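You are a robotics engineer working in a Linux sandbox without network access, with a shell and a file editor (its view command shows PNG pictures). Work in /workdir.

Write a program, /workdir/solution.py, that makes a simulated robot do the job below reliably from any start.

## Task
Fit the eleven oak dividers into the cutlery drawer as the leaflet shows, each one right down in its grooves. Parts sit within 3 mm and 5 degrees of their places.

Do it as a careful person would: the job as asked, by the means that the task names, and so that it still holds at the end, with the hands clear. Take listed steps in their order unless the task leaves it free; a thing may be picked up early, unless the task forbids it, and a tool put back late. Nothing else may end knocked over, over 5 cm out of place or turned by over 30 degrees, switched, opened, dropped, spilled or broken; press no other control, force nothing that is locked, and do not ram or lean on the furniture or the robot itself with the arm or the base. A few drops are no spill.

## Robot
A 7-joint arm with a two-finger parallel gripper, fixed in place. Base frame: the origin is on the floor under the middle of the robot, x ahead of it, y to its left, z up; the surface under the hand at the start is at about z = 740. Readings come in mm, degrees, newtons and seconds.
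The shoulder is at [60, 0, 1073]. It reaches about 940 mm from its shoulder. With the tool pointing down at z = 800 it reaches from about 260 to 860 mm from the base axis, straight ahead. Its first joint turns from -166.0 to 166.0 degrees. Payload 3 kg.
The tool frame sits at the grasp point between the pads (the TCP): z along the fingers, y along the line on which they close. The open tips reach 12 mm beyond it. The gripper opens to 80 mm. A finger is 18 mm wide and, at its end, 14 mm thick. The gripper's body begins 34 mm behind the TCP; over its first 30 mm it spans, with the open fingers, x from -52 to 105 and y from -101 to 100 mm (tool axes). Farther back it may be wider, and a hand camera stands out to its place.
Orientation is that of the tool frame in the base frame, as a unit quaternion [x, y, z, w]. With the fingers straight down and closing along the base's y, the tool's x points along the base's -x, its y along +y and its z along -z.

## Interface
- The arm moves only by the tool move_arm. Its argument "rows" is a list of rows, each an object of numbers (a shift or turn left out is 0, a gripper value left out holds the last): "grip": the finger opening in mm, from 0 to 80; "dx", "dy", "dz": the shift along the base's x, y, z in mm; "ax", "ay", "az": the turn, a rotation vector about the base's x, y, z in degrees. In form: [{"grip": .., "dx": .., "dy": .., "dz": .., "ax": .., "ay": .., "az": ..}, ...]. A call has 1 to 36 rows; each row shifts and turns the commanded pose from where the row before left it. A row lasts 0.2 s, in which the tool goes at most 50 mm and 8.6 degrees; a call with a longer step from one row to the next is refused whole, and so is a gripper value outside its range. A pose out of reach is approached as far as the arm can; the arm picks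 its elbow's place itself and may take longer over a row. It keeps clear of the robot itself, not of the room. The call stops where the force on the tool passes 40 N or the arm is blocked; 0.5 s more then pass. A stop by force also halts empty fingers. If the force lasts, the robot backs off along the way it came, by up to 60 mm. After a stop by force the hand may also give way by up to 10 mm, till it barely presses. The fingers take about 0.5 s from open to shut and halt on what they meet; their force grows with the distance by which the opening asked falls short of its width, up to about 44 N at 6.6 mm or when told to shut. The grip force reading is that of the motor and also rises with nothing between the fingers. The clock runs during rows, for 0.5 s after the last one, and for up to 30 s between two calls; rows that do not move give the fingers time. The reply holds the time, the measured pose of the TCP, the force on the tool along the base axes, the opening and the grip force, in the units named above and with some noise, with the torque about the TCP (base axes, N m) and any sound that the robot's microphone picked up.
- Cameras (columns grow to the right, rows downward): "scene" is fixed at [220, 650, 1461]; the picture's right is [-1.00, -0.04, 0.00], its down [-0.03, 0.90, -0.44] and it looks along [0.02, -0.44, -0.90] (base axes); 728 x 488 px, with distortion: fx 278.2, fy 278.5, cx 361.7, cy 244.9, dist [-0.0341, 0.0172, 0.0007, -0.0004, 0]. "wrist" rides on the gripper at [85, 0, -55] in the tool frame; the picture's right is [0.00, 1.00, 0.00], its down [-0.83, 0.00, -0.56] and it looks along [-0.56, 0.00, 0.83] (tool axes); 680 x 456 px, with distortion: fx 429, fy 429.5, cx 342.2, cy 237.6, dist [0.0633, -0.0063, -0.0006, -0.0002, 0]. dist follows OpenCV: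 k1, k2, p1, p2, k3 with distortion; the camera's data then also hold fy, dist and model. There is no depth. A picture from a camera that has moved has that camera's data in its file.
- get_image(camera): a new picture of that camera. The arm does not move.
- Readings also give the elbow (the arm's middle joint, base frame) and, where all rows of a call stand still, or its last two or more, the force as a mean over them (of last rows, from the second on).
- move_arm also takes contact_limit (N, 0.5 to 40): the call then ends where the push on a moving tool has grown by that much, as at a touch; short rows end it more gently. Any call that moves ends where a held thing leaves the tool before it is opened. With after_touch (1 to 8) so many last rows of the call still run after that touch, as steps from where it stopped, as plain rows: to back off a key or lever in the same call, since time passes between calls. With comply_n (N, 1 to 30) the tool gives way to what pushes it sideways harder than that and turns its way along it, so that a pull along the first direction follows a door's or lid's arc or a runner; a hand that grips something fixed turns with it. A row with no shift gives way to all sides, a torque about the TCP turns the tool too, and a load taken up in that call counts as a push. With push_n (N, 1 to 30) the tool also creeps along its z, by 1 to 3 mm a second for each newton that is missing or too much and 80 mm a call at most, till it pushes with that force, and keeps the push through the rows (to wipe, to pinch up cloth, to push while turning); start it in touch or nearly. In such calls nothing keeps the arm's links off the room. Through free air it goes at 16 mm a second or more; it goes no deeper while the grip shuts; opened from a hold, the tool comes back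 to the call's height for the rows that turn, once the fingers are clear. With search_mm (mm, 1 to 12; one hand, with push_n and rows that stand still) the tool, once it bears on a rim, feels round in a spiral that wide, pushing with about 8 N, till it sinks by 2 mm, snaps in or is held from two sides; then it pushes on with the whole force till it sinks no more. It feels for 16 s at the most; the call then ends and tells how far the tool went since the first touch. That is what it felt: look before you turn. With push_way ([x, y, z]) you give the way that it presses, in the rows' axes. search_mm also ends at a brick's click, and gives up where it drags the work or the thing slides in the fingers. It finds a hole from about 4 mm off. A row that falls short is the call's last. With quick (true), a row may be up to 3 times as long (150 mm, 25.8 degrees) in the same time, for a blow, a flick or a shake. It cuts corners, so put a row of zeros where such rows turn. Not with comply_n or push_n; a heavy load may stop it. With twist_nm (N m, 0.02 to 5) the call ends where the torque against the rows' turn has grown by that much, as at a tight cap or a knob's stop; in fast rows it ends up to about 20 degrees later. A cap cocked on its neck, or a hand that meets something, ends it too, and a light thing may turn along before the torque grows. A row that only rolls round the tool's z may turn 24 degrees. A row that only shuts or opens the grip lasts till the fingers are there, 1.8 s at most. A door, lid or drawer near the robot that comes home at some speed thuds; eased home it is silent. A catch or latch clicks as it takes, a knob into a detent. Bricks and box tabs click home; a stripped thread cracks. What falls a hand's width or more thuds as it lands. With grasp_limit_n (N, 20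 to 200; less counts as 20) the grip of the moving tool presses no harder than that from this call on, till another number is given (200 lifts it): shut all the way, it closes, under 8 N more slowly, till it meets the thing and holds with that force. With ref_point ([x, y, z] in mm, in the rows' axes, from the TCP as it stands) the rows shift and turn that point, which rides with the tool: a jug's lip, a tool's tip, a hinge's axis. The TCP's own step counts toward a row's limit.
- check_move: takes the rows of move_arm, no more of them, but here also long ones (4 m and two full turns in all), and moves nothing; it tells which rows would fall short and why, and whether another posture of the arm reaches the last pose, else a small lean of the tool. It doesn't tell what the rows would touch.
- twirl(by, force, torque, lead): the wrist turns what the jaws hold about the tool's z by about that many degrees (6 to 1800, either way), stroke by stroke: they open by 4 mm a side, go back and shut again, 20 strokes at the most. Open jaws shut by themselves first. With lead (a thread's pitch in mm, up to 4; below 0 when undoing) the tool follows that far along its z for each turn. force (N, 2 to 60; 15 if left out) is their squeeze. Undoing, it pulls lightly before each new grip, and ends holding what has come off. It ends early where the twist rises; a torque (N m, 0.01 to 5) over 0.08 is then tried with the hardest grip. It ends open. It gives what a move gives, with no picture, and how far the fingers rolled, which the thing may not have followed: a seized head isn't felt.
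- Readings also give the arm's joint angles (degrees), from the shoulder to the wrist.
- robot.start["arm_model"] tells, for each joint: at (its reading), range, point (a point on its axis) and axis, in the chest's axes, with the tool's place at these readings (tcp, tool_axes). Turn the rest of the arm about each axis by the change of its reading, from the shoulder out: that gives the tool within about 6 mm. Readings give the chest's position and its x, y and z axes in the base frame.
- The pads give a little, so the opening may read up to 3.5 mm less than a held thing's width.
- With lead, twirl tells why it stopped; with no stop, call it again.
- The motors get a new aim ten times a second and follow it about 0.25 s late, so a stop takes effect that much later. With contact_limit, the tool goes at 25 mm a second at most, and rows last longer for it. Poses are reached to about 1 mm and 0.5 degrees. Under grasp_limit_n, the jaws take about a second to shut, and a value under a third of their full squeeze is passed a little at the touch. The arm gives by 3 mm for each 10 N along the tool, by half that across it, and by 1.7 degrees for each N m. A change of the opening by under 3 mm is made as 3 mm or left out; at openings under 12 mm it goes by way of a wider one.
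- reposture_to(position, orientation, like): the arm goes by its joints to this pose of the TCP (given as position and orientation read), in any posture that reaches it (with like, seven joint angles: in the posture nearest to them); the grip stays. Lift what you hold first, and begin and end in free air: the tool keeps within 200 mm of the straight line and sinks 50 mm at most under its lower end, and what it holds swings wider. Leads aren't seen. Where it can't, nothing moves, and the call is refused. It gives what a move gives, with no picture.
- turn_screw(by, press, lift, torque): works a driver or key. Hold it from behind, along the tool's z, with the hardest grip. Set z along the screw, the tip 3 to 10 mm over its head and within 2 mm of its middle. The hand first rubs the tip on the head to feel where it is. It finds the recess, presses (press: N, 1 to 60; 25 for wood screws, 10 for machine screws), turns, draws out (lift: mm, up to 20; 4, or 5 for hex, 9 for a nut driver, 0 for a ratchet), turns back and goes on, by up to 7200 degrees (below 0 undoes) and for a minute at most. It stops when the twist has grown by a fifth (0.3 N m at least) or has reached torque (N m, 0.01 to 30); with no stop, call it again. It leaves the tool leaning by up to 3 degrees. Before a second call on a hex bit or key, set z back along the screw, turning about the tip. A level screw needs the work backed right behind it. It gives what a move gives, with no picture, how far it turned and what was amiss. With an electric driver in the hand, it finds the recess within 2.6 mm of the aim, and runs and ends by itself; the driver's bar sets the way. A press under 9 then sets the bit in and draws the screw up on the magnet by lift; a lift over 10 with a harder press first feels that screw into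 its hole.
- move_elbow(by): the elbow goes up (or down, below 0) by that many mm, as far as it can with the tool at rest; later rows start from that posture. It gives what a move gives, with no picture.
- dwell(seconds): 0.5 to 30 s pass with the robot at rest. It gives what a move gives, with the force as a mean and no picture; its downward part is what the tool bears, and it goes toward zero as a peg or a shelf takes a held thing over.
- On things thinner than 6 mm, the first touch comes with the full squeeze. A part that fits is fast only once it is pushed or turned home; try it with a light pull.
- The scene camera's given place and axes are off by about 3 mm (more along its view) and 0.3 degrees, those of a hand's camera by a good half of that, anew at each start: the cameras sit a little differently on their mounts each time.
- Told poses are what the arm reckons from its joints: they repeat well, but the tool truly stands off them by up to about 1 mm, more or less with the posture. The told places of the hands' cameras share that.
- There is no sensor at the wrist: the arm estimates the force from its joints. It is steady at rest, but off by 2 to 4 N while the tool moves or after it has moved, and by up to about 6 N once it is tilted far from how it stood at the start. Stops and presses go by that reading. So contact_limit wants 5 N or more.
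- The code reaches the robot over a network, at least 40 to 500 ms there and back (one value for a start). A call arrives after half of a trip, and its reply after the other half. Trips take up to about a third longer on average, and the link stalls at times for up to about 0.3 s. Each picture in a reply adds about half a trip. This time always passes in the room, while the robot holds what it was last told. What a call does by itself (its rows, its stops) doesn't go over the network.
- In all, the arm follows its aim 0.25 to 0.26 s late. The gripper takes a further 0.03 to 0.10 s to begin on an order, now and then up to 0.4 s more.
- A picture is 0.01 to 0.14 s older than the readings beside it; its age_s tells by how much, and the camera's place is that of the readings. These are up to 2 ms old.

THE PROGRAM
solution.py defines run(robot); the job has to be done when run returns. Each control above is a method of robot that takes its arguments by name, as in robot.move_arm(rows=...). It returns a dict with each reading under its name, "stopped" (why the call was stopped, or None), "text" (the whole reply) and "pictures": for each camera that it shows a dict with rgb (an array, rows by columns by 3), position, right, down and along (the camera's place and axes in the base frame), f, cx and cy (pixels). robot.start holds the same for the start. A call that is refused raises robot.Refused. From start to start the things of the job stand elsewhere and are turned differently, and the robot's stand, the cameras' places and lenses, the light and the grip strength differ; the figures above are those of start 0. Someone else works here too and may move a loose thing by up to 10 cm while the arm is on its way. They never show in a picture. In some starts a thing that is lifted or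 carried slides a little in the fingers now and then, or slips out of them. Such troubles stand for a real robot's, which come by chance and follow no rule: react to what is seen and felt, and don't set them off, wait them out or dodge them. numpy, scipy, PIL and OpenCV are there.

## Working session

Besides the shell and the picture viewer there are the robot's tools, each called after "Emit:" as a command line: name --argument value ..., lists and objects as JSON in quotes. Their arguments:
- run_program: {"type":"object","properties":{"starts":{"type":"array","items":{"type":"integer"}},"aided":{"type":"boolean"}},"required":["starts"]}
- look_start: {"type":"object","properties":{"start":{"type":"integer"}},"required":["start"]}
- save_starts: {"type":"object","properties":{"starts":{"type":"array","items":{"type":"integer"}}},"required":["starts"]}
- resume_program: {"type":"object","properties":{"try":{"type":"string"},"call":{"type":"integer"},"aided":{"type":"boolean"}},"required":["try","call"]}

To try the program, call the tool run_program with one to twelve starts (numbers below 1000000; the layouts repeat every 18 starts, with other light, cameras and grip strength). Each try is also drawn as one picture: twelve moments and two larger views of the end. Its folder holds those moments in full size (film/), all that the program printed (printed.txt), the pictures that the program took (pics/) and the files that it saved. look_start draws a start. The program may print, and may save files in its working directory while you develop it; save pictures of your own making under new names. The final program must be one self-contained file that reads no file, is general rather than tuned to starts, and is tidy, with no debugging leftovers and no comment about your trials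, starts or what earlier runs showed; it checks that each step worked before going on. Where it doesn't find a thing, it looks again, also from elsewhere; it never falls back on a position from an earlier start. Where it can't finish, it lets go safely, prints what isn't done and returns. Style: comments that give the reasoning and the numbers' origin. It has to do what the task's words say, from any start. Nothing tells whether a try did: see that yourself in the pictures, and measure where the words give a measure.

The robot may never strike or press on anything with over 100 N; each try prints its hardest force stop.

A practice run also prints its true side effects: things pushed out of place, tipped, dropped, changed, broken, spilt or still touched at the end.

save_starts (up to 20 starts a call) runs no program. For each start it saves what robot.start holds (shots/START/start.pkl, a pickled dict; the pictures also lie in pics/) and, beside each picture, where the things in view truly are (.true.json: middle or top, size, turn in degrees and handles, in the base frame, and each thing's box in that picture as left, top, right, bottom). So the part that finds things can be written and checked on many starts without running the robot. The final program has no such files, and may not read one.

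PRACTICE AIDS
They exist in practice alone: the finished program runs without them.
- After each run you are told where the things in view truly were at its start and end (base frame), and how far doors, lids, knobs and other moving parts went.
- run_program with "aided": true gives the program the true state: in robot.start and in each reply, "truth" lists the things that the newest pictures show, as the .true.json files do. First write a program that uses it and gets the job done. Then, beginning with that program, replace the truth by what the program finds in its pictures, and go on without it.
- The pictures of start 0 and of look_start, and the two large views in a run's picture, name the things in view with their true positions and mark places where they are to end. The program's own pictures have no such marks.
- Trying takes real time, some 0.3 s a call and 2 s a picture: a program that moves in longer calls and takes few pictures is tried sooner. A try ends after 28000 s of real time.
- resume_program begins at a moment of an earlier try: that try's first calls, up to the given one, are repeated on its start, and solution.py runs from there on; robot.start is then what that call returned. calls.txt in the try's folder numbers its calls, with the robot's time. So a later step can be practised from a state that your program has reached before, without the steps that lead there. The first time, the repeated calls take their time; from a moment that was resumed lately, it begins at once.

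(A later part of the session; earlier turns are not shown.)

```bash
cd /workdir && cat src/b_arm.py && cat fing.py fit_fing.py tt2.py
```

```text
# ---------------------------------------------------------------- the arm

DOWN = pose(pitch=180)   # fingers down; the camera is behind them and looks along +x
MOUNT = pose(85, 0, -55, roll=-34.2, yaw=90)     # the wrist camera in the tool's frame, as told
TIP = 12.0               # the fingers reach this far beyond the TCP
CRUISE = TABLE_Z + 190   # height of the TCP at which a held board passes 3 cm over the front panel


def hand_points(opening):
    """Points on the fingers, the hand, its camera and the wrist behind them (tool frame)."""
    fingers = [(x, side * (opening / 2 + share * (14 + max(0, -4 - z) * 0.56)), z)
               for x in (-9, 0, 9) for side in (1, -1) for share in (0, 0.5, 1)
               for z in np.linspace(-34, TIP, 10)]
    underside = [(x, y, -np.interp(abs(y), (88, 98, 102), (34, 41, 50)))
                 for x in range(-32, 33, 8) for y in range(-102, 103, 6)]
    flanks = [(x, y, z) for x in (-32, 0, 32) for y in range(-102, 103, 17) for z in (-55, -75, -95)]
    camera = [(x, y, z) for x in range(42, 107, 8) for y in (-24, -8, 8, 24) for z in (-49, -67, -85)]
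    wrist = [(55 * np.cos(a), 55 * np.sin(a), z) for a in np.radians(range(0, 360, 30))
             for z in range(-240, -59, 30)]
    return np.array(fingers + underside + flanks + camera + wrist, float)


class Trouble(Exception):
    """A step did not work, and trying it again has not helped."""


class Slipped(Exception):
    """The board has left the fingers."""


def tilt_of(tool):
    """How far the fingers are from pointing straight down."""
    return np.degrees(np.arccos(np.clip(-tool[2, 2], -1, 1)))


def heading_of(tool):
    return yaw_of(tool @ DOWN)


def raised(T, z):
    """The same pose at another height."""
    return pose(z=z - T[2, 3]) @ T


def between(a, b, share):
    turn = Rotation.from_matrix(b[:3, :3] @ a[:3, :3].T).as_rotvec()
    T = np.eye(4)
    T[:3, :3] = Rotation.from_rotvec(share * turn).as_matrix() @ a[:3, :3]
    T[:3, 3] = a[:3, 3] + share * (b[:3, 3] - a[:3, 3])
    return T


def difference(a, b):
    """Shift and rotation vector that lead from pose a to pose b, in the base's axes."""
    turn = Rotation.from_matrix(b[:3, :3] @ a[:3, :3].T).as_rotvec(degrees=True)
    return np.r_[b[:3, 3] - a[:3, 3], turn]


def gap(a, b):
    """How far two poses are apart, in mm and in degrees."""
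    return np.linalg.norm(difference(a, b).reshape(2, 3), axis=1)


class Arm:
    """The robot, moved by poses. `aim` is the commanded pose, `tool` the measured one."""

    def __init__(self, robot):
        self.robot = robot
        # The readings lie a constant millimetre or so off the poses told with the pictures.
        # All poses here are reckoned as the pictures have them.
        self.offset = np.zeros(3)
        self.read(robot.start)
        self.aim = Picture(robot.start['pictures']['wrist']).told @ inv(MOUNT)
        self.offset, self.tool = (self.aim - self.tool)[:3, 3], self.aim
        self.shoulder = np.add(robot.start['chest position'], robot.start['arm_model']['point'][0])
        self.correction = np.eye(4)      # from the camera's told pose to its true one
        self.load = 0.0                  # the opening at which something is held

    def read(self, reply):
        self.tool = pose(*self.offset + reply['position'])
        self.tool[:3, :3] = Rotation.from_quat(reply['orientation']).as_matrix()
        self.width, self.joints = reply['width'], reply['joint angles']
        self.force = np.array(reply['wrist_force'], float)  # DBG
        self.reply = reply  # DBG

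    def move(self, *targets, step=40.0, turn=8.0, **options):
        """Goes straight through the targets, `step` mm a row at most. True if it got there."""
        path = [self.aim]
        for target in targets:
            count = int(np.ceil(max(*gap(path[-1], target) / (step, turn), 1)))
            path += [between(path[-1], target, (i + 1) / count) for i in range(count)]
        for first in range(0, len(path) - 1, 35):
            part = path[first:first + 36]
            rows = [dict(zip(('dx', 'dy', 'dz', 'ax', 'ay', 'az'), difference(a, b).tolist()))
                    for a, b in zip(part, part[1:])]
            reply = self.robot.move_arm(rows=rows + [{'dz': 0.0}], **options)
            self.read(reply)
            LOG('  mv', len(rows), 'e', difference(part[-1], self.tool), 'F', self.force, 'M', reply['moment'], 'w', self.width, 'j', np.round(self.joints).astype(int).tolist(), 't', reply['time_s'], reply['stopped'] or '')  # DBG
            if self.width < self.load - 4:
                self.aim, self.load = self.tool, 0.0
                raise Slipped
            if reply['stopped'] or gap(part[-1], self.tool)[0] > 8:
                if not reply['stopped']: LOG('  SHORT', reply['text'].replace('\n', ' | '))  # DBG
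                # The robot takes its aim back along the path to where the tool has got.
                fine = [between(a, b, s) for a, b in zip(part, part[1:]) for s in np.arange(0, 1.01, 0.1)]
                self.aim = min(fine, key=lambda T: gap(T, self.tool).sum())
                if gap(self.aim, self.tool)[0] > 2:
                    self.aim = self.tool
                return False
            self.aim = part[-1]
        if 'contact_limit' not in options:
            # The tool goes in steps of 1 mm and 0.5 degrees, so one reading in free air tells
            # little; an error that lasts is taken in over several.
            self.aim = between(self.aim, self.tool, 0.3)
        return True

    def grip(self, width):
        self.read(self.robot.move_arm(rows=[{'grip': float(width)}, {'dz': 0.0}]))
        self.load = self.width * (width == 0)
        LOG('  grip', width, self.width, self.reply['grasp_force'], 'F', self.force)  # DBG

    def azimuth(self, tool):
        x, y, _ = tool[:3, 3] - self.shoulder
        return np.degrees(np.arctan2(y, x))

    def wrist_for(self, tool):
        """The last joint's angle at a pose, taken in the middle 360 degrees of its range.

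        Its range is -209 to 119; with the tool down it is the arm's azimuth less the heading.
        """
        return wrap(self.azimuth(tool) - heading_of(tool) + 45) - 45

    def reaches(self, tool, spare=14):
        """Whether a pose keeps a little off the stretched and the folded arm and the wrist's stops.

        From the arm's model: the wrist is 207 mm behind the TCP and 88 mm nearer to the shoulder,
        and can be from 212 to 719 mm from the shoulder.
        """
        wrist = carry(tool, (0, 0, -207)) - self.shoulder
        along = wrist @ tool[:3, 2]
        across = np.linalg.norm(wrist - along * tool[:3, 2]) - 88
        return 240 < np.hypot(along, across) < 705 and abs(self.wrist_for(tool) + 45) < 164 - spare

    def route(self, target, height):
        """Poses that swing from above the tool to above the target, at least at that height."""
        start, end = (raised(T, max(T[2, 3], height)) for T in (self.aim, target))
        swing = self.azimuth(end) - self.azimuth(start)
        # Of the two ways round, the one that keeps the last joint within its range.
        turn = wrap(heading_of(end) - heading_of(start))
        turn += 360 * round((swing - (self.wrist_for(end) - self.joints[6]) - turn) / 360)
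        unturned = pose(*end[:3, 3], yaw=-turn) @ pose(*-end[:3, 3]) @ end
        count = int(max(gap(start, end)[0] / 28, (abs(turn) + gap(start, unturned)[1]) / 5)) + 1
        path = [start]
        for i in range(1, count + 1):
            share = (1 - np.cos(np.pi * i / count)) / 2      # eases in and out
            T = between(start, unturned, share)
            path.append(pose(*T[:3, 3], yaw=share * turn) @ pose(*-T[:3, 3]) @ T)
        return path

    def swing(self, target, height):
        return self.move(*self.route(target, height), target, step=45, turn=8.3)

    def perch(self, azimuth):
        """A pose high over the table's near edge, well away from everything."""
        return pose(*self.shoulder[:2], TABLE_Z + 390, yaw=azimuth) @ pose(400) @ DOWN

    def unwind(self):
        """Brings the elbow back over the line from the shoulder to the hand."""
        azimuth = self.azimuth(self.aim)
        perch = self.perch(azimuth)
        self.swing(perch, CRUISE + 60)
        self.read(self.robot.reposture_to(position=(perch[:3, 3] - self.offset).tolist(),
                                          orientation=Rotation.from_matrix(perch[:3, :3]).as_quat().tolist(),
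                                          like=[azimuth, -20, 0, 130, 0, 70, 0]))
        LOG(' UNWIND', self.joints, difference(perch, self.tool), self.reply['time_s'], self.reply['stopped'])  # DBG
        self.aim = self.tool

    def aimed(self, tool, point, past=None):
        """The pose shifted level so that the camera sees a point straight ahead, or behind `past`."""
        camera = tool @ MOUNT
        way = camera[:3, 2] if past is None else past - camera[:3, 3]
        seen = camera[:3, 3] + way * (point[2] - camera[2, 3]) / way[2]
        return pose(*(point - seen)) @ tool

    def viewpoint(self, point, heading, distance, pitch=0.0):
        """The pose from which the camera sees a point from that distance."""
        tool = pose(yaw=heading) @ pose(pitch=-pitch) @ DOWN
        return pose(*(point - carry(tool @ MOUNT, (0, 0, distance)))) @ tool

    def look(self):
        picture = Picture(self.robot.get_image(camera='wrist')['pictures']['wrist'])
        picture.tool = picture.told @ inv(MOUNT)
        picture.camera = picture.told @ self.correction
        for side in (1, -1):
            for thick, low, high in ((15, -8, TIP), (28, -34, -3)):
                finger = corners((-10, side * self.width / 2, low), (10, side * (self.width / 2 + thick), high))
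                picture.cover(carry(picture.tool, finger), 10)
        KEEP(picture, self)  # DBG
        self.offset += 0.2 * (picture.tool - self.tool)[:3, 3]
        self.tool = picture.tool
        return picture
import glob,json,cv2,numpy as np,os
def runs():
    F={}
    for f in sorted(glob.glob('/workdir/data/*_start*/pics/000_wrist.png')):
        d=os.path.dirname(os.path.dirname(f)); s=int(d.split('start')[1])
        if os.path.exists(d+'/calls.txt') and float(open(d+'/calls.txt').readline().split()[1])<10: F[s]=d
    return F
from rp import *
import solution; solution.LOG=lambda *a:None
def load(f):
    j=json.load(open(f[:-3]+'json')); j['rgb']=cv2.imread(f)[:,:,::-1].copy(); p=Picture(j); p.tool=p.told@inv(MOUNT); return p
def masked(f,width=80):
    p=load(f)
    for side in (1,-1):
        for thick, low, high in ((15, -8, TIP), (28, -34, -3)):
            p.cover(carry(p.tool,corners((-10, side*width/2, low), (10, side*(width/2+thick), high))),10)
    return p
def calib_files(d):
    """The five pictures of the first calibration."""
    F=sorted(glob.glob(d+'/pics/*wrist.png')); Z=[json.load(open(f[:-3]+'json')) for f in F[:14]]
    i=next(i for i,j in enumerate(Z) if i>3 and j['along'][2]<-0.95)   # the steep one
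    return F[i-2:i+3]
def fingers(q,w=80):
    ya,yb,zt,zs,xf=q; E=[]
    for s in (1,-1):
        a,b=s*(w/2+ya),s*(w/2+yb)
        E+=[((xf,a,zs),(xf,a,zt-1)),((xf,b,zs),(xf,b,zt-1)),((xf,s*(w/2+2),zt),(xf,a,zt)),((xf-1,a-s*1.0,zs),(xf-7,a-s*1.0,zs))]
    return Shape.from_edges(E,np.zeros((0,2,3)),0.5)
from fing import *
import pickle
F=runs()
def pad(q,w=80):
    ya,zt,zs,yd,xf=q; E=[]
    for s in (1,-1):
        a,d=s*(w/2+ya),s*(w/2+yd)
        e=[((xf,s*(w/2+1),zt),(xf,a,zt)),((xf,a,zt),(xf,a,zs)),((xf,d,zs),(xf-10,d,zs))]
        E+=e if s>0 else [(b,a_) for a_,b in e]
    return Shape.from_edges(E,np.zeros((0,2,3)),0.5)
q=np.array([9.3,9.3,-7.5,8,9.]); P={}; C={}
moves,rows=poses_from(span(7,.5),span(7,.5),span(9,1),[0],[0],[0])
for s,d in F.items():
    ps=[load(f) for f in calib_files(d)]
    p=Picture(dict(ps[0].data,rgb=np.mean([x.data['rgb'] for x in ps],0))); p.tool=ps[0].tool; P[s]=p
    uv,n,_=shape_pixels(p,pad(q).only(slice(0,None,3)),p.told@inv(moves)@inv(MOUNT))
    g=cv2.GaussianBlur(np.log(p.rgb.mean(2)+4),(0,0),1.5)
    sc=((sample(g,uv+2*n)-sample(g,uv-2*n))*p.sees(uv)).sum(1)
    k=np.abs(sc).argmax(); C[s]=moves[k]; print(s,rows[k][:3],round(float(sc[k]),1),round(float(sc.min()),1),round(float(sc.max()),1),end=' | ')
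print()
for it in range(4):
    X=[]
    for s,p in P.items():
        f=Fit([(p,pad(q))],lambda x:[inv(MOUNT@C[s]@pose(*x))],(3,3,3,.01,.01,.3),(4,3,2,2)); C[s]=C[s]@pose(*f.x); X.append(np.r_[parts_of(C[s]),f.support])
    X=np.array(X); print('mean',X.mean(0),'sd',X.std(0))
    # residual of each edge
    R=[]
    for s,p in P.items():
        T=inv(MOUNT@C[s]); m=Match(p,pad(q),T,3); r=m.misses(T)
        R.append([np.median(r[k]) if (k:=(np.abs(m.along[:,a])>.9)&(m.points[:,1]*sd>0)).any() else np.nan for sd in (1,-1) for a in (1,2,0)])
    print(q,'res',np.nanmean(R,0),np.nanstd(R,0))
    from scipy.optimize import least_squares
    Ms=[(s,Match(P[s],pad(q),inv(MOUNT@C[s]),3)) for s in P]
    def res(v):
        out=[]
        for i,(s,m) in enumerate(Ms):
            pts=m.points.copy(); a=np.abs(m.along).argmax(1); sg=np.sign(pts[:,1]); dq=v[:4]
            pts[a==1,2]+=dq[1]; pts[a==2,1]+=sg[a==2]*dq[0]; pts[a==0,1]+=sg[a==0]*dq[3]
            c=C[s]@pose(*v[4+4*i:7+4*i],yaw=v[7+4*i])
            out.append(((m.picture.pixels(carry(inv(MOUNT@c),pts))-m.found)*m.normals).sum(1)*m.weights); out.append(parts_of(c)[:3]/(2,2,3)*.5)
        return np.concatenate(out+[v[:4]*.01])
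    r=least_squares(res,np.zeros(4+4*len(Ms)),loss='soft_l1',max_nfev=8); q[:4]+=r.x[:4]
    for i,(s,m) in enumerate(Ms): C[s]=C[s]@pose(*r.x[4+4*i:7+4*i],yaw=r.x[7+4*i])
print(q); pickle.dump((q,C),open('v/fing.pkl','wb'))
for s in C: print(s,parts_of(C[s])[[0,1,2,5]],end=' | ')
ims=[]
for s in (120,114):
    p=P[s]; p.camera=p.told@C[s]; p.data['rgb']=p.data['rgb'].astype(np.uint8)
    im=draw(p,[(carry(p.tool,pad(q).points),(0,0,255))],scale=3)
    ims.append(np.hstack([im[1000:,a*3:a*3+510] for a in (30,485)]))
cv2.imwrite('v/p.jpg',np.vstack(ims))
from mock import *
import sys
run=sys.argv[1]; ns=list(map(int,sys.argv[2:]))
P=[get(run,n) for n in ns]; pictures=[p for p,s in P]; guess=P[-1][1]['things'][0][0]
# each picture on its own: the drawer's pose with all six freedoms
rel=[]
for p in pictures:
    p.camera=p.told
    f=fit_flat(p,DRAWER,guess,(14,11,9,6,4,3,2,2)); T=f.pose
    for _ in range(2):
        g=Fit([(p,DRAWER)],lambda x:[inv(p.told)@T@pose(*x)],(10,10,10,2,2,2),(6,4,3,2,2)); T=T@pose(*g.x)
    print(parts_of(f.pose),round(f.support,2),'|',parts_of(T),round(g.support,2)); rel.append(inv(p.told)@T)
from scipy.optimize import least_squares
def res(x):
    C=pose(*x[:6]); D=guess@pose(*x[6:12])
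    return np.concatenate([(carry(p.told@C@r,corners((-200,-110,0),(200,110,0)))-carry(D,corners((-200,-110,0),(200,110,0)))).ravel() for p,r in zip(pictures,rel)])
r=least_squares(res,np.zeros(12)); print(r.x[:6],parts_of(guess@pose(*r.x[6:])),np.sqrt(np.mean(r.fun**2)))
```

```bash
cd /workdir && sed -n 300,400p src/a_vision.py
```

```text
def shape_pixels(picture, shape, poses):
    """edge_pixels of a shape at each of many poses in the base frame."""
    seen = inv(picture.camera) @ poses
    turn = seen[:, :3, :3].transpose(0, 2, 1)
    return edge_pixels(picture, shape.points @ turn + seen[:, None, :3, 3], shape.along @ turn)


# A real edge changes by 3 grey levels a pixel or more; grain and wood figure stay under that.
FAINTEST = 3.0


class Match:
    """For each visible edge point of a shape, the picture's best edge within `reach` pixels."""

    def __init__(self, picture, shape, in_camera, reach):
        uv, normals, _ = edge_pixels(picture, carry(in_camera, shape.points),
                                     shape.along @ in_camera[:3, :3].T)
        keep = picture.sees(uv)
        keep[keep] = ~hidden(inv(in_camera)[:3, 3], shape.points[keep], shape.boxes)
        self.picture, self.points, self.along = picture, shape.points[keep], shape.along[keep]
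        uv, self.normals = uv[keep], normals[keep]
        steps = np.arange(-reach - 0.5, reach + 0.6, 0.5)
        across = self.normals[:, None]
        profile = picture.strength(uv[:, None] + across * steps[:, None], across)
        before, middle, after = profile[:, :-2], profile[:, 1:-1], profile[:, 2:]
        peaks = middle * ((middle >= before) & (middle > after))
        best = (peaks * np.exp(-0.5 * (steps[1:-1] / reach) ** 2)).argmax(1)
        rows = np.arange(len(uv))
        self.strength = peaks[rows, best]
        # A parabola through the samples one pixel to each side gives the fraction of a pixel.
        centre = uv + self.normals * steps[1:-1][best][:, None]
        a, c = (picture.strength(centre + s * self.normals, self.normals) for s in (-1, 1))
        shift = np.clip(0.5 * (a - c) / np.minimum(a + c - 2 * self.strength, -1e-6), -0.5, 0.5)
        self.found = centre + self.normals * shift[:, None]
        self.weights = np.clip((self.strength - FAINTEST / 2) / (2 * FAINTEST), 0, 1)

    def misses(self, in_camera):
        uv = self.picture.pixels(carry(in_camera, self.points))
        return ((uv - self.found) * self.normals).sum(1)


class Fit:
    """Fits shapes to pictures by robust least squares over a list of numbers x.

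    `views` lists (picture, shape); `poses(x)` gives each shape's pose in its camera's frame.
    x starts at 0 and is drawn back toward it by `spread`, its expected size. The edges are
    matched anew for each of the `reaches`. `hits` tells which of the visible edge points lie on an
    edge of the picture, and `support` is their share.
    """

    def __init__(self, views, poses, spread, reaches=(4, 3, 2, 2)):
        x, prior = np.zeros(len(spread)), 1 / np.square(spread, dtype=float)
        for reach in reaches:
            matches = [Match(*view, T, reach) for view, T in zip(views, poses(x))]

            def misses(x):
                return np.concatenate([m.misses(T) for m, T in zip(matches, poses(x))])

            start = left = misses(x)
            J = np.array([(misses(x + 0.01 * e) - start) / 0.01 for e in np.eye(len(x))]).T
            trust = np.concatenate([m.weights for m in matches])
            for scale in np.linspace(reach / 2, reach / 5, 5):
                weighted = J.T * (trust / (1 + (left / scale) ** 2))
                normal = weighted @ J + np.diag(prior)
                step = -np.linalg.solve(normal, weighted @ start + prior * x)
                left = start + J @ step
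            x = x + step
        self.x = x
        self.error = np.sqrt(np.diag(np.linalg.inv(normal)))  # DBG
        self.along = np.concatenate([m.along for m in matches])
        self.hits = (np.abs(left) < 1) & (np.concatenate([m.strength for m in matches]) > FAINTEST)
        self.count = len(left)  # DBG
        self.support = self.hits.sum() / max(len(left), 1)

    def support_along(self, axis):
        """Support and number of the edge points that run along one axis of the shape."""
        hits = self.hits[np.abs(self.along[:, axis]) > 0.9]
        return hits.sum() / max(len(hits), 1), len(hits)


def fit_flat(picture, shape, guess, reaches=(6, 4, 3, 2, 2)):
    """Refines the pose of a thing that stands level, as `pose`.

    Its height is left a millimetre free: by that much the arm's own reckoning varies with posture.
    """
    def place(x):
        return guess @ pose(*x[:3], yaw=x[3])

    fit = Fit([(picture, shape)], lambda x: [inv(picture.camera) @ place(x)], (10, 10, 1, 5), reaches)
    fit.pose = place(fit.x)
    return fit


def oakness(rgb):
    """Red over blue, as a logarithm: 0.4 more for the oak than for the drawer or the table."""
    return np.log((rgb[..., 0] + 4) / (rgb[..., 2] + 4))


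def scan(picture, shape, centre, half, yaws, oak=None, count=3):
    """The likeliest level poses of a shape within `half` of a centre, at the centre's height.
```

```bash
cd /workdir && sed -n 1,470p src/c_job.py
```

```text
# ---------------------------------------------------------------- the job

# The places in the drawer's frame, in the leaflet's order. The liners' grooves face inward.
Place = collections.namedtuple('Place', 'kind pose')
FRONT_BAY = (GROOVED_X - LINER_X) / 2
PLACES = [Place('end liner', pose(x, 0, SEATED, yaw=90 * np.sign(x))) for x in (-LINER_X, LINER_X)]
PLACES += [Place('grooved divider', pose(GROOVED_X, 0, SEATED, yaw=90))]
PLACES += [Place('three-slot divider', pose(x, 0, SEATED, yaw=90)) for x in SLOTTED_X]
PLACES += [Place('two-slot divider', pose((GROOVED_X + LINER_X) / 2, y, SEATED)) for y in (0, *LANES[::2])]
PLACES += [Place('plain divider', pose(FRONT_BAY, y, SEATED)) for y in (0, *LANES[::2])]

OPENING = 20.0           # leaves 3 mm to the board and to its neighbours in the stand
LEAN = 19.0              # a board passes its groove's mouth at a lean of up to 20 degrees

# `tool` and `held` are poses. A grip that is `fit` is one with which the board can be fitted.
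Grip = collections.namedtuple('Grip', 'tool held width opening fit')


def working_grip(kind, pitch):
    """The tool's pose in the frame of a board that is to be fitted, leant back by `pitch`.

    That far from the end, the camera looks down on the whole end face. A liner is gripped
    higher, because the fingers cannot follow it down beside the drawer's end.
    """
    from_end, depth = 66 - pitch / 2, 2 if kind == 'end liner' else 4
    return pose(from_end - SIZES[kind][0] / 2, 0, -depth, pitch=-pitch) @ DOWN


def ways_up(kind):
    """A board without slots is the same upside down."""
    return [np.eye(4)] + [pose(z=-HEIGHT, pitch=180)] * (kind not in SLOTTED)


class Thing:
    """The drawer or a stand, with the boards that are in it as a list of places."""

    def __init__(self, name, body, boards, height, level):
        self.name, self.body, self.boards, self.height = name, body, boards, height
        self.top = body.only(body.points[:, 2] > level - 0.1)
        self.pose = None
        self.picture = None      # in which it was last found

    def shape(self):
        """The edges of the top faces, which show in any light."""
        return Shape.joined([(TOPS[b.kind], b.pose) for b in self.boards] + [(self.top, np.eye(4))])

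    def whole(self):
        return Shape.joined([(BOARDS[b.kind], b.pose) for b in self.boards] + [(self.body, np.eye(4))])


def stand_of(name, kinds):
    boards = [Place(kind, pose(y=(i - (len(kinds) - 1) / 2) * STAND_PITCH)) for i, kind in enumerate(kinds)]
    body = stand_shape([(board.pose[1, 3], SIZES[board.kind][1]) for board in boards])
    return Thing(name, body, boards, STAND_TOP, COMB_TOP)


class Grooves:
    """The pair of grooves of one place, and the poses of a board on its way into them."""

    def __init__(self, kind, drawer, seat, held, shoulder):
        # The crosswise boards enter at the rim, the lengthwise ones at the top of the crosswise ones.
        self.mouth = drawer @ seat @ pose(z=-SEATED * (kind in CROSSWISE))
        self.at_front = kind == 'end liner' and seat[0, 3] < 0
        # The end under the camera leads. A liner leans inward, the others toward the robot.
        self.end = np.sign(held[0, 0])
        self.side = 1 if kind == 'end liner' else np.sign((inv(self.mouth) @ pose(*shoulder))[1, 3])
        self.length, thickness = SIZES[kind]
        self.corner = np.array([self.end * self.length / 2, self.side * thickness / 2, 0])

    def board(self, along, across, depth, lean=0.0, rise=0.0):
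        """The board's pose with its leading low corner at a depth and its other end higher by `rise`.

        `along` and `across` are how far it is off the middle of its play at the mouth, toward its
        leading end and toward the side to which it leans.
        """
        shift = self.end * along, self.side * (across - depth * np.tan(np.radians(lean))), -depth
        pitch = self.end * np.degrees(rise / self.length)
        tilt = pose(*self.corner + shift, roll=-self.side * lean, pitch=pitch)
        return self.mouth @ tilt @ pose(*(0, 0, HEIGHT) - self.corner)

    def depths(self, board):
        """How deep the two ends of a board at this pose are in the grooves."""
        ends = [(end * self.length / 2, 0, -HEIGHT) for end in (self.end, -self.end)]
        return -carry(inv(self.mouth) @ board, ends)[:, 2]


class Job:
    def __init__(self, robot):
        self.arm = Arm(robot)
        self.drawer = Thing('drawer', DRAWER, [], RIM, 0)
        self.stands = [stand_of(name, kinds) for name, kinds in STANDS.items()]
        self.table = TABLE_Z
        self.oak = None          # oakness above which a pixel is oak, in this light
        self.kind = None         # of the board in the fingers
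        self.held = None         # its pose in the tool's frame
        self.crease = None       # the row in which the camera sees its crease at that pose
        self.loose = None        # where a board was last that is neither held nor in a stand or place
        self.scene = []          # the drawer and the stands as they were seen along with it
        self.missed = []         # tool poses at which the loose board could not be gripped
        self.overview = []

    # ------------------------------------------------------------ finding things

    def look(self):
        """A picture from which the hand and the held board are left out."""
        picture = self.arm.look()
        if self.kind:
            picture.cover(carry(picture.tool @ self.held, BOARDS[self.kind].points), 12)
        return picture

    def survey(self):
        """Three pictures from high up, which together cover the table within the arm's reach."""
        self.overview = []
        azimuths = sorted((5, 42, 80), reverse=self.arm.azimuth(self.arm.aim) > 42)
        for azimuth in azimuths:
            self.travel(self.arm.perch(azimuth))
            self.overview.append(self.look())

    def outward(self, T, axis):
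        """The heading along one of a pose's axes that leads away from the robot."""
        heading = yaw_of(T) + 90 * axis
        return heading + 180 * (abs(wrap(heading - self.arm.azimuth(T))) > 90)

    def viewpoint(self, thing, T):
        if thing is self.drawer:
            return self.arm.viewpoint(T[:3, 3], self.outward(T, 1), 380)
        return self.arm.viewpoint(T[:3, 3], self.outward(T, 0), 290)

    def candidates(self, thing, picture, centre, half, count):
        """Fits of a thing at the likeliest places in a picture, either way round."""
        shape, is_drawer = thing.shape(), thing is self.drawer
        centre = np.r_[centre[:2], self.table + thing.height]
        found = scan(picture, shape, centre, half, np.arange(0, 180, 1.5 if is_drawer else 2.5),
                     None if is_drawer else self.oak, count)
        fits = [max((fit_flat(picture, shape, T @ pose(yaw=turn)) for turn in (0, 180)),
                    key=lambda fit: fit.hits.sum()) for _, T in found]
        return sorted(fits, key=lambda fit: -fit.hits.sum())

    @staticmethod
    def sound(fit):
        """Whether a fit rests on edges that run both ways, so that it cannot have slid along some."""
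        (along, many), (across, some) = fit.support_along(0), fit.support_along(1)
        return min(many, some) >= 6 and min(along, across) > 0.4 and fit.support > 0.5

    def confirm(self, thing, guess):
        """Looks at a place from above and takes the thing's pose from there, if it is there."""
        for _ in range(3):
            self.travel(self.viewpoint(thing, guess))
            picture = self.look()
            fit = self.candidates(thing, picture, guess[:3, 3], 130, 3)[0]
            LOG(' confirm', thing.name, parts_of(fit.pose), fit.support, fit.support_along(0), fit.support_along(1), fit.count / len(thing.shape().points))  # DBG
            if not self.sound(fit):
                return False
            # Seen askew or off centre, some of it may be out of the picture: look once more.
            shift, turn = gap(self.viewpoint(thing, fit.pose), self.viewpoint(thing, guess))
            if shift < 70 and turn < 20:
                thing.pose, thing.picture = fit.pose, picture
                return True
            guess = fit.pose
        return False

    def find(self, thing):
        """Looks for a thing where it last was, then over the whole table."""
        if thing.pose is not None:
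            self.overview = []
            if self.confirm(thing, thing.pose):
                return
        for _ in range(2):
            if not self.overview:
                self.survey()
            fits = []
            for picture in self.overview:
                picture.camera = picture.told @ self.arm.correction
                eye, along = picture.camera[:3, 3], picture.camera[:3, 2]
                fits += self.candidates(thing, picture, eye + along * (self.table - eye[2]) / along[2], 400, 2)
            fits.sort(key=lambda fit: -fit.hits.sum())
            LOG(' find', thing.name, [(parts_of(f.pose)[[0, 1, 5]], f.hits.sum(), round(f.support, 2)) for f in fits])  # DBG
            for fit in fits[:4]:
                if self.arm.reaches(self.viewpoint(thing, fit.pose)) and self.confirm(thing, fit.pose):
                    return
            self.overview = []
        raise Trouble(f'the {thing.name} was not found')

    def follow(self, thing, picture):
        """Refines a thing's pose in a picture. False if it is no longer where it was."""
        fit = fit_flat(picture, thing.shape(), raised(thing.pose, self.table + thing.height))
        LOG(' follow', thing.name, fit.x, 'err', fit.error, 'sup', fit.support, fit.support_along(0), fit.support_along(1))  # DBG
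        if self.sound(fit):
            thing.pose = fit.pose
        return self.sound(fit)

    def look_round(self, point, heading):
        """Pictures of a point from the right, from steeply above, from the left and from in front."""
        pictures = []
        for turn, distance, pitch in ((55, 335, 0), (0, 360, -22), (-55, 335, 0), (0, 320, 11)):
            tools = [self.arm.viewpoint(point, heading + share * turn, distance + back, p)
                     for back in (0, 60, 120) for share in (1, 0.6) for p in range(pitch, 23, 11)]
            tools = [tool for tool in tools if self.arm.reaches(tool)
                     and self.off_leaflet(carry(tool, hand_points(self.arm.width)))]
            if tools:
                # A picture from where the arm has got to does nearly as well.
                with contextlib.suppress(Trouble):
                    self.travel(tools[0])
                pictures.append(self.look())
        return pictures

    def calibrate(self):
        """Finds how the camera truly sits, from pictures of the drawer from four sides."""
        for _ in range(3):
            self.find(self.drawer)
            guess = self.drawer.pose
            pictures = [self.drawer.picture] + self.look_round(guess[:3, 3], self.outward(guess, 1))

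            def parts(x):
                return pose(*x[:6]), guess @ pose(*x[6:9], yaw=x[9])

            def poses(x):
                correction, drawer = parts(x)
                return [inv(picture.told @ correction) @ drawer for picture in pictures]

            fit = Fit([(picture, DRAWER) for picture in pictures], poses,
                      (3, 3, 3, 0.4, 0.4, 0.4, 10, 10, 2, 2), (9, 7, 5, 4, 3, 2, 2))
            self.arm.correction, self.drawer.pose = parts(fit.x)
            for picture in pictures:
                picture.camera = picture.told @ self.arm.correction
            singles = [fit_flat(picture, DRAWER, self.drawer.pose) for picture in pictures]
            LOG('calib', fit.x, fit.error, fit.support, [(s.x, round(s.support, 2)) for s in singles])  # DBG
            # The pictures only agree if nobody has moved the drawer in between.
            if all(self.sound(single) and np.abs(single.x).max() < 1 for single in singles):
                self.table = self.drawer.pose[2, 3] - RIM
                rim = [(x, y, 0) for x in range(-200, 200, 10) for y in (-116, 116)]
                uv = pictures[0].project(carry(self.drawer.pose, rim))
                self.oak = np.median(oakness(sample(pictures[0].rgb, uv[pictures[0].sees(uv)]))) + 0.2
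                return
            self.arm.correction = np.eye(4)
        raise Trouble('the pictures of the drawer do not agree')

    # ------------------------------------------------------------ keeping clear

    def robot_side(self):
        """On which side of the drawer the robot stands, as the sign of the drawer's y."""
        return np.sign(carry(inv(self.drawer.pose), self.arm.shoulder)[1])

    def gauge(self, things):
        """A function that tells the least distance of points from these things and from the table."""
        solids = [(inv(thing.pose), thing.shape().boxes) for thing in things]

        def clearance(points):
            least = points[:, 2].min() - self.table
            for into, boxes in solids:
                inner = carry(into, points)
                near = distances(inner, np.array([(boxes[:, 0].min(0), boxes[:, 1].max(0))])) < 30
                least = min(least, distances(inner[near], boxes).min(initial=30))
            return least

        return clearance

    def off_leaflet(self, points):
        """Whether points keep out of the space behind the drawer in which the leaflet stands.

        Its foot is 2 cm or more behind the drawer. It is 265 mm high and leans back by 1 in 2.
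        """
        x, y, z = carry(inv(self.drawer.pose), points).T
        return not ((np.abs(x) < 270) & (z + RIM < 275) & (-self.robot_side() * y > 141 + (z + RIM) / 2)).any()

    def height_for(self, target):
        """At which hand and board pass 3 cm above the front panel and what may be on it."""
        points = hand_points(self.arm.width)
        if self.kind:
            points = np.concatenate([points, carry(self.held, BOARDS[self.kind].points[::5])])
        highest = self.table + RIM + FRONT[1][2] + HEIGHT * (self.loose is not None and not self.kind)
        for height in np.arange(CRUISE, CRUISE + 200, 10):
            swept = np.concatenate([carry(T, points) for T in self.arm.route(target, height)])
            if swept[:, 2].min() > highest + 30 and (self.loose is None or self.off_leaflet(swept)):
                break
        return height

    def travel(self, target):
        """Swings over to a pose. If the arm falls short, it tries again from its plainest posture."""
        # The elbow wanders sideways while the hand is tilted, and the third joint tells how far.
        wound = abs(self.arm.joints[2]) > 60 and tilt_of(target) < 25 and not self.kind
        if wound or not self.arm.swing(target, self.height_for(target)):
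            self.arm.unwind()
            if not self.arm.swing(target, self.height_for(target)):
                raise Trouble('the arm was stopped on its way')

    # ------------------------------------------------------------ using the fingertips

    def touch(self, tool, beyond=7):
        """Comes down with shut fingers until they press with 10 N, or are that far below a pose."""
        arm, above = self.arm, pose(z=62) @ tool
        shift, turn = gap(arm.aim, above)
        if shift > 120 or turn > 45 or not arm.reaches(tool):
            self.travel(above)
        arm.move(raised(arm.aim, above[2, 3]), step=10)
        if arm.width > 1:
            arm.grip(0)
        arm.move(above, step=15)
        return not (arm.move(pose(z=5) @ tool, step=5, contact_limit=12)
                    and arm.move(pose(z=-beyond) @ tool, step=1, contact_limit=10))

    def drag(self, tool, shift):
        """Draws a board along under the fingertips, which grip it better than the table does."""
        arm = self.arm
        # A board that lies aslant may sink away under the fingers before it bears them.
        if self.touch(tool, 25):
            arm.move(pose(*shift) @ arm.aim, step=8, push_n=8)
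            arm.aim = arm.tool
        arm.move(pose(z=30) @ arm.aim, step=10)

    # ------------------------------------------------------------ taking a board from its stand

    def grasp(self, kind, board):
        """The tool's pose for a board in a stand, leant back only as far as the reach demands."""
        board = pose(*board[:3, 3], yaw=self.outward(board, 0))
        tools = [board @ working_grip(kind, pitch) for pitch in range(0, 21, 5)]
        return next((tool for tool in tools if self.arm.reaches(tool)), tools[-1])

    def seize(self, tool, width):
        """Goes the last 4 cm along the fingers and shuts them. True if they hold that width."""
        arm, opening = self.arm, self.arm.width
        if arm.move(tool @ pose(z=-40), tool @ pose(z=-24), step=25):
            if not arm.move(tool, step=4, contact_limit=10):
                arm.move(arm.tool @ pose(z=-1))
            if gap(arm.tool, tool)[0] < 4:
                arm.grip(0)
                # The pads give, so the opening reads about 0.5 mm under the width.
                if abs(arm.width + 0.5 - width) < 0.9 + 0.03 * width:
                    return True
                arm.grip(opening)
        arm.move(arm.aim @ pose(z=-30), step=8)
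        return False

    def in_slot(self, picture, stand, place):
        """The fit of a board in its stand, and by how much its top leans over to the stand's +y."""
        # The slots are so wide that a board can tip over by 12 degrees and stay like that.
        leans = [place.pose @ pose(0, 9.4 * side, 0, roll=-12 * side) for side in (0, 1, -1)]
        fits = [fit_flat(picture, TOPS[place.kind], stand.pose @ T) for T in leans]
        fit = fits[0] if fits[0].support > 0.8 else max(fits, key=lambda fit: fit.support)
        return fit, (inv(stand.pose @ place.pose) @ fit.pose)[1, 3]

    def take_hold(self, stand, place):
        """Looks at a board in its stand and grips it. False if that did not work out."""
        arm, kind = self.arm, place.kind
        board = stand.pose @ place.pose
        # Aimed 30 mm short of the middle, the picture takes in both ends.
        self.travel(arm.aimed(raised(self.grasp(kind, board), CRUISE),
                              carry(pose(*board[:3, 3], yaw=self.outward(board, 0)), (-30, 0, 0))))
        if abs(arm.width - OPENING) > 1:
            arm.grip(OPENING)
        picture = self.look()
        if not self.follow(stand, picture):
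            self.find(stand)
            return False
        # A board that leans, or a neighbour that leans toward it, leaves no room for a finger.
        for other in stand.boards:
            apart = other.pose[1, 3] - place.pose[1, 3]
            if abs(apart) < 1.5 * STAND_PITCH:
                fit, lean = self.in_slot(picture, stand, other)
                if fit.support > 0.5 and abs(lean) > 5 and lean * apart <= 0:
                    LOG(' LEANS', other.kind, lean)  # DBG
                    self.drag(pose(z=TIP + 4) @ self.grasp(other.kind, fit.pose), -lean * stand.pose[:3, 1])
                    return False
        fit, _ = self.in_slot(picture, stand, place)
        LOG(' board', place.kind, fit.x, fit.support)  # DBG
        if fit.support < 0.6 or not self.seize(self.grasp(kind, fit.pose), SIZES[kind][1]):
            return False
        # The pads bring the board into their middle plane.
        x, _, z, _, pitch, _ = parts_of(inv(fit.pose) @ arm.tool @ DOWN)
        turned = 180 * (abs(yaw_of(inv(fit.pose) @ arm.tool @ DOWN)) > 90)
        self.held = inv(pose(x, 0, z, pitch=pitch, yaw=turned) @ DOWN)
        LOG(' prior', parts_of(inv(fit.pose) @ arm.tool @ DOWN))  # DBG
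        return True

    def make_room(self, stand, place):
        """Slides a stand away from the drawer where the hand would meet the drawer's front."""
        away = stand.pose[:3, 1] * -np.sign((inv(stand.pose) @ self.drawer.pose)[1, 3])
        clearance = self.gauge([self.drawer])

        def shortfall(board):
            hand = carry(self.grasp(board.kind, stand.pose @ board.pose), hand_points(OPENING))
            return next(s for s in range(200) if clearance(hand + away * s) > 4)

        needed = shortfall(place)
        if not needed:
            return True
        LOG(' room', needed)  # DBG
        handles = [board for board in stand.boards if not shortfall(board)]
        if not handles:
            raise Trouble(f'the {stand.name} is too close to the drawer')
        if self.take_hold(stand, min(handles, key=lambda board: abs(board.pose[1, 3]))):
            shift = pose(*away * (needed + 3))
            self.arm.load = 0.0
            self.arm.move(shift @ self.arm.aim, step=4, contact_limit=15)
            self.arm.grip(OPENING)
            stand.pose = shift @ stand.pose
        return False

    def pick(self, kind):
        """Lifts a board of this kind from its stand; one that is not found there counts as loose."""
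        stand = next(stand for stand in self.stands if any(b.kind == kind for b in stand.boards))
        for _ in range(8):
            # The nearest to the drawer first, while others are left by which to slide the stand.
            place = min((board for board in stand.boards if board.kind == kind),
                        key=lambda board: gap(stand.pose @ board.pose, self.drawer.pose)[0])
            if self.make_room(stand, place) and self.take_hold(stand, place):
                self.kind = kind
                break
        else:
            self.loose = stand.pose @ place.pose
        stand.boards = [board for board in stand.boards if board is not place]
        if self.kind:
            self.lift()

    # ------------------------------------------------------------ taking a loose board

    def as_seen(self, stand, pictures):
        """A copy of a stand with its boards where their tops show: a falling board pushes them."""
        any(self.follow(stand, picture) for picture in pictures[1::2])
        seen = copy.copy(stand)
        seen.boards = []
        for place in stand.boards:
            fit, lean = max((self.in_slot(picture, stand, place) for picture in pictures),
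                            key=lambda found: found[0].hits.sum())
            seen.boards.append(Place(place.kind, place.pose @ pose(y=lean * (fit.support > 0.7))))
        return seen

    def seek(self, kind):
        """The pose of the loose board: it is sought where it last was, then all along the table."""
        self.find(self.drawer)
        for stand in self.stands:
            if stand.boards and gap(stand.pose, self.loose)[0] < 250:
                # With the board lying across it, a stand may be past recognising.
                with contextlib.suppress(Trouble):
                    self.find(stand)
        spots = [self.loose @ pose(z=-HEIGHT / 2)] * 2 + [self.drawer.pose @ pose(x) for x in (-300, 0, 300)]
        found = []
        for spot, turn in zip(spots, (0, 25, 0, -20, 0)):
            spot = raised(spot, min(spot[2, 3], self.table + 50))
            pictures = self.look_round(spot[:3, 3], self.arm.azimuth(spot) + turn)
            if len(pictures) < 2:
                continue
            self.scene = [self.drawer] + [self.as_seen(stand, pictures) for stand in self.stands]
            fits = locate(pictures, kind, [(thing.whole(), thing.pose) for thing in self.scene],
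                          self.oak - 0.05, [self.loose])
            LOG(' seek', len(pictures), [(parts_of(inv(self.drawer.pose) @ f.pose), f.hits.sum(), f.support, f.depth) for f in fits[:3]])  # DBG
            # A board in plain view shows some 70 % of its edges; chance fits get up to 50 %.
            found += [fit for fit in fits[:1] if fit.support > 0.45 and fit.hits.sum() > 2 * SIZES[kind][0]]
            if found and found[-1].support > 0.6:
                break
        if not found:
            raise Trouble(f'the {kind} that was lost could not be found')
        return max(found, key=lambda fit: fit.support).pose

    def grips(self, kind, board):
        """Grips from above on a board at this pose, the handiest first."""
        length, thickness = SIZES[kind]
        box = corners((-length / 2, -thickness / 2, -HEIGHT), (length / 2, thickness / 2, 0))
        options = []

        def add(cost, board, on_board, width, fit):
            # The pads turn the board into their middle plane, so the hand may come askew.
            for roll in (0, -6, 6) if width == HEIGHT else (0, -14, 14) + (-30, 30, -45, 45) * (not fit):
                tool, wider = board @ on_board @ pose(roll=roll), max(abs(roll) - 16, 0)
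                if tilt_of(tool) < (25 if wider else 42):
                    # Stood up on its lower edge, the board rides up between the pads.
                    rise = carry(board, box)[:, 2].min() - carry(tool @ inv(on_board), box)[:, 2].min()
                    held = pose(z=max(rise, 0) / tool[2, 2] * (wider > 0)) @ inv(on_board)
                    grip = Grip(tool, held, width, width + 9 + wider, fit)
```

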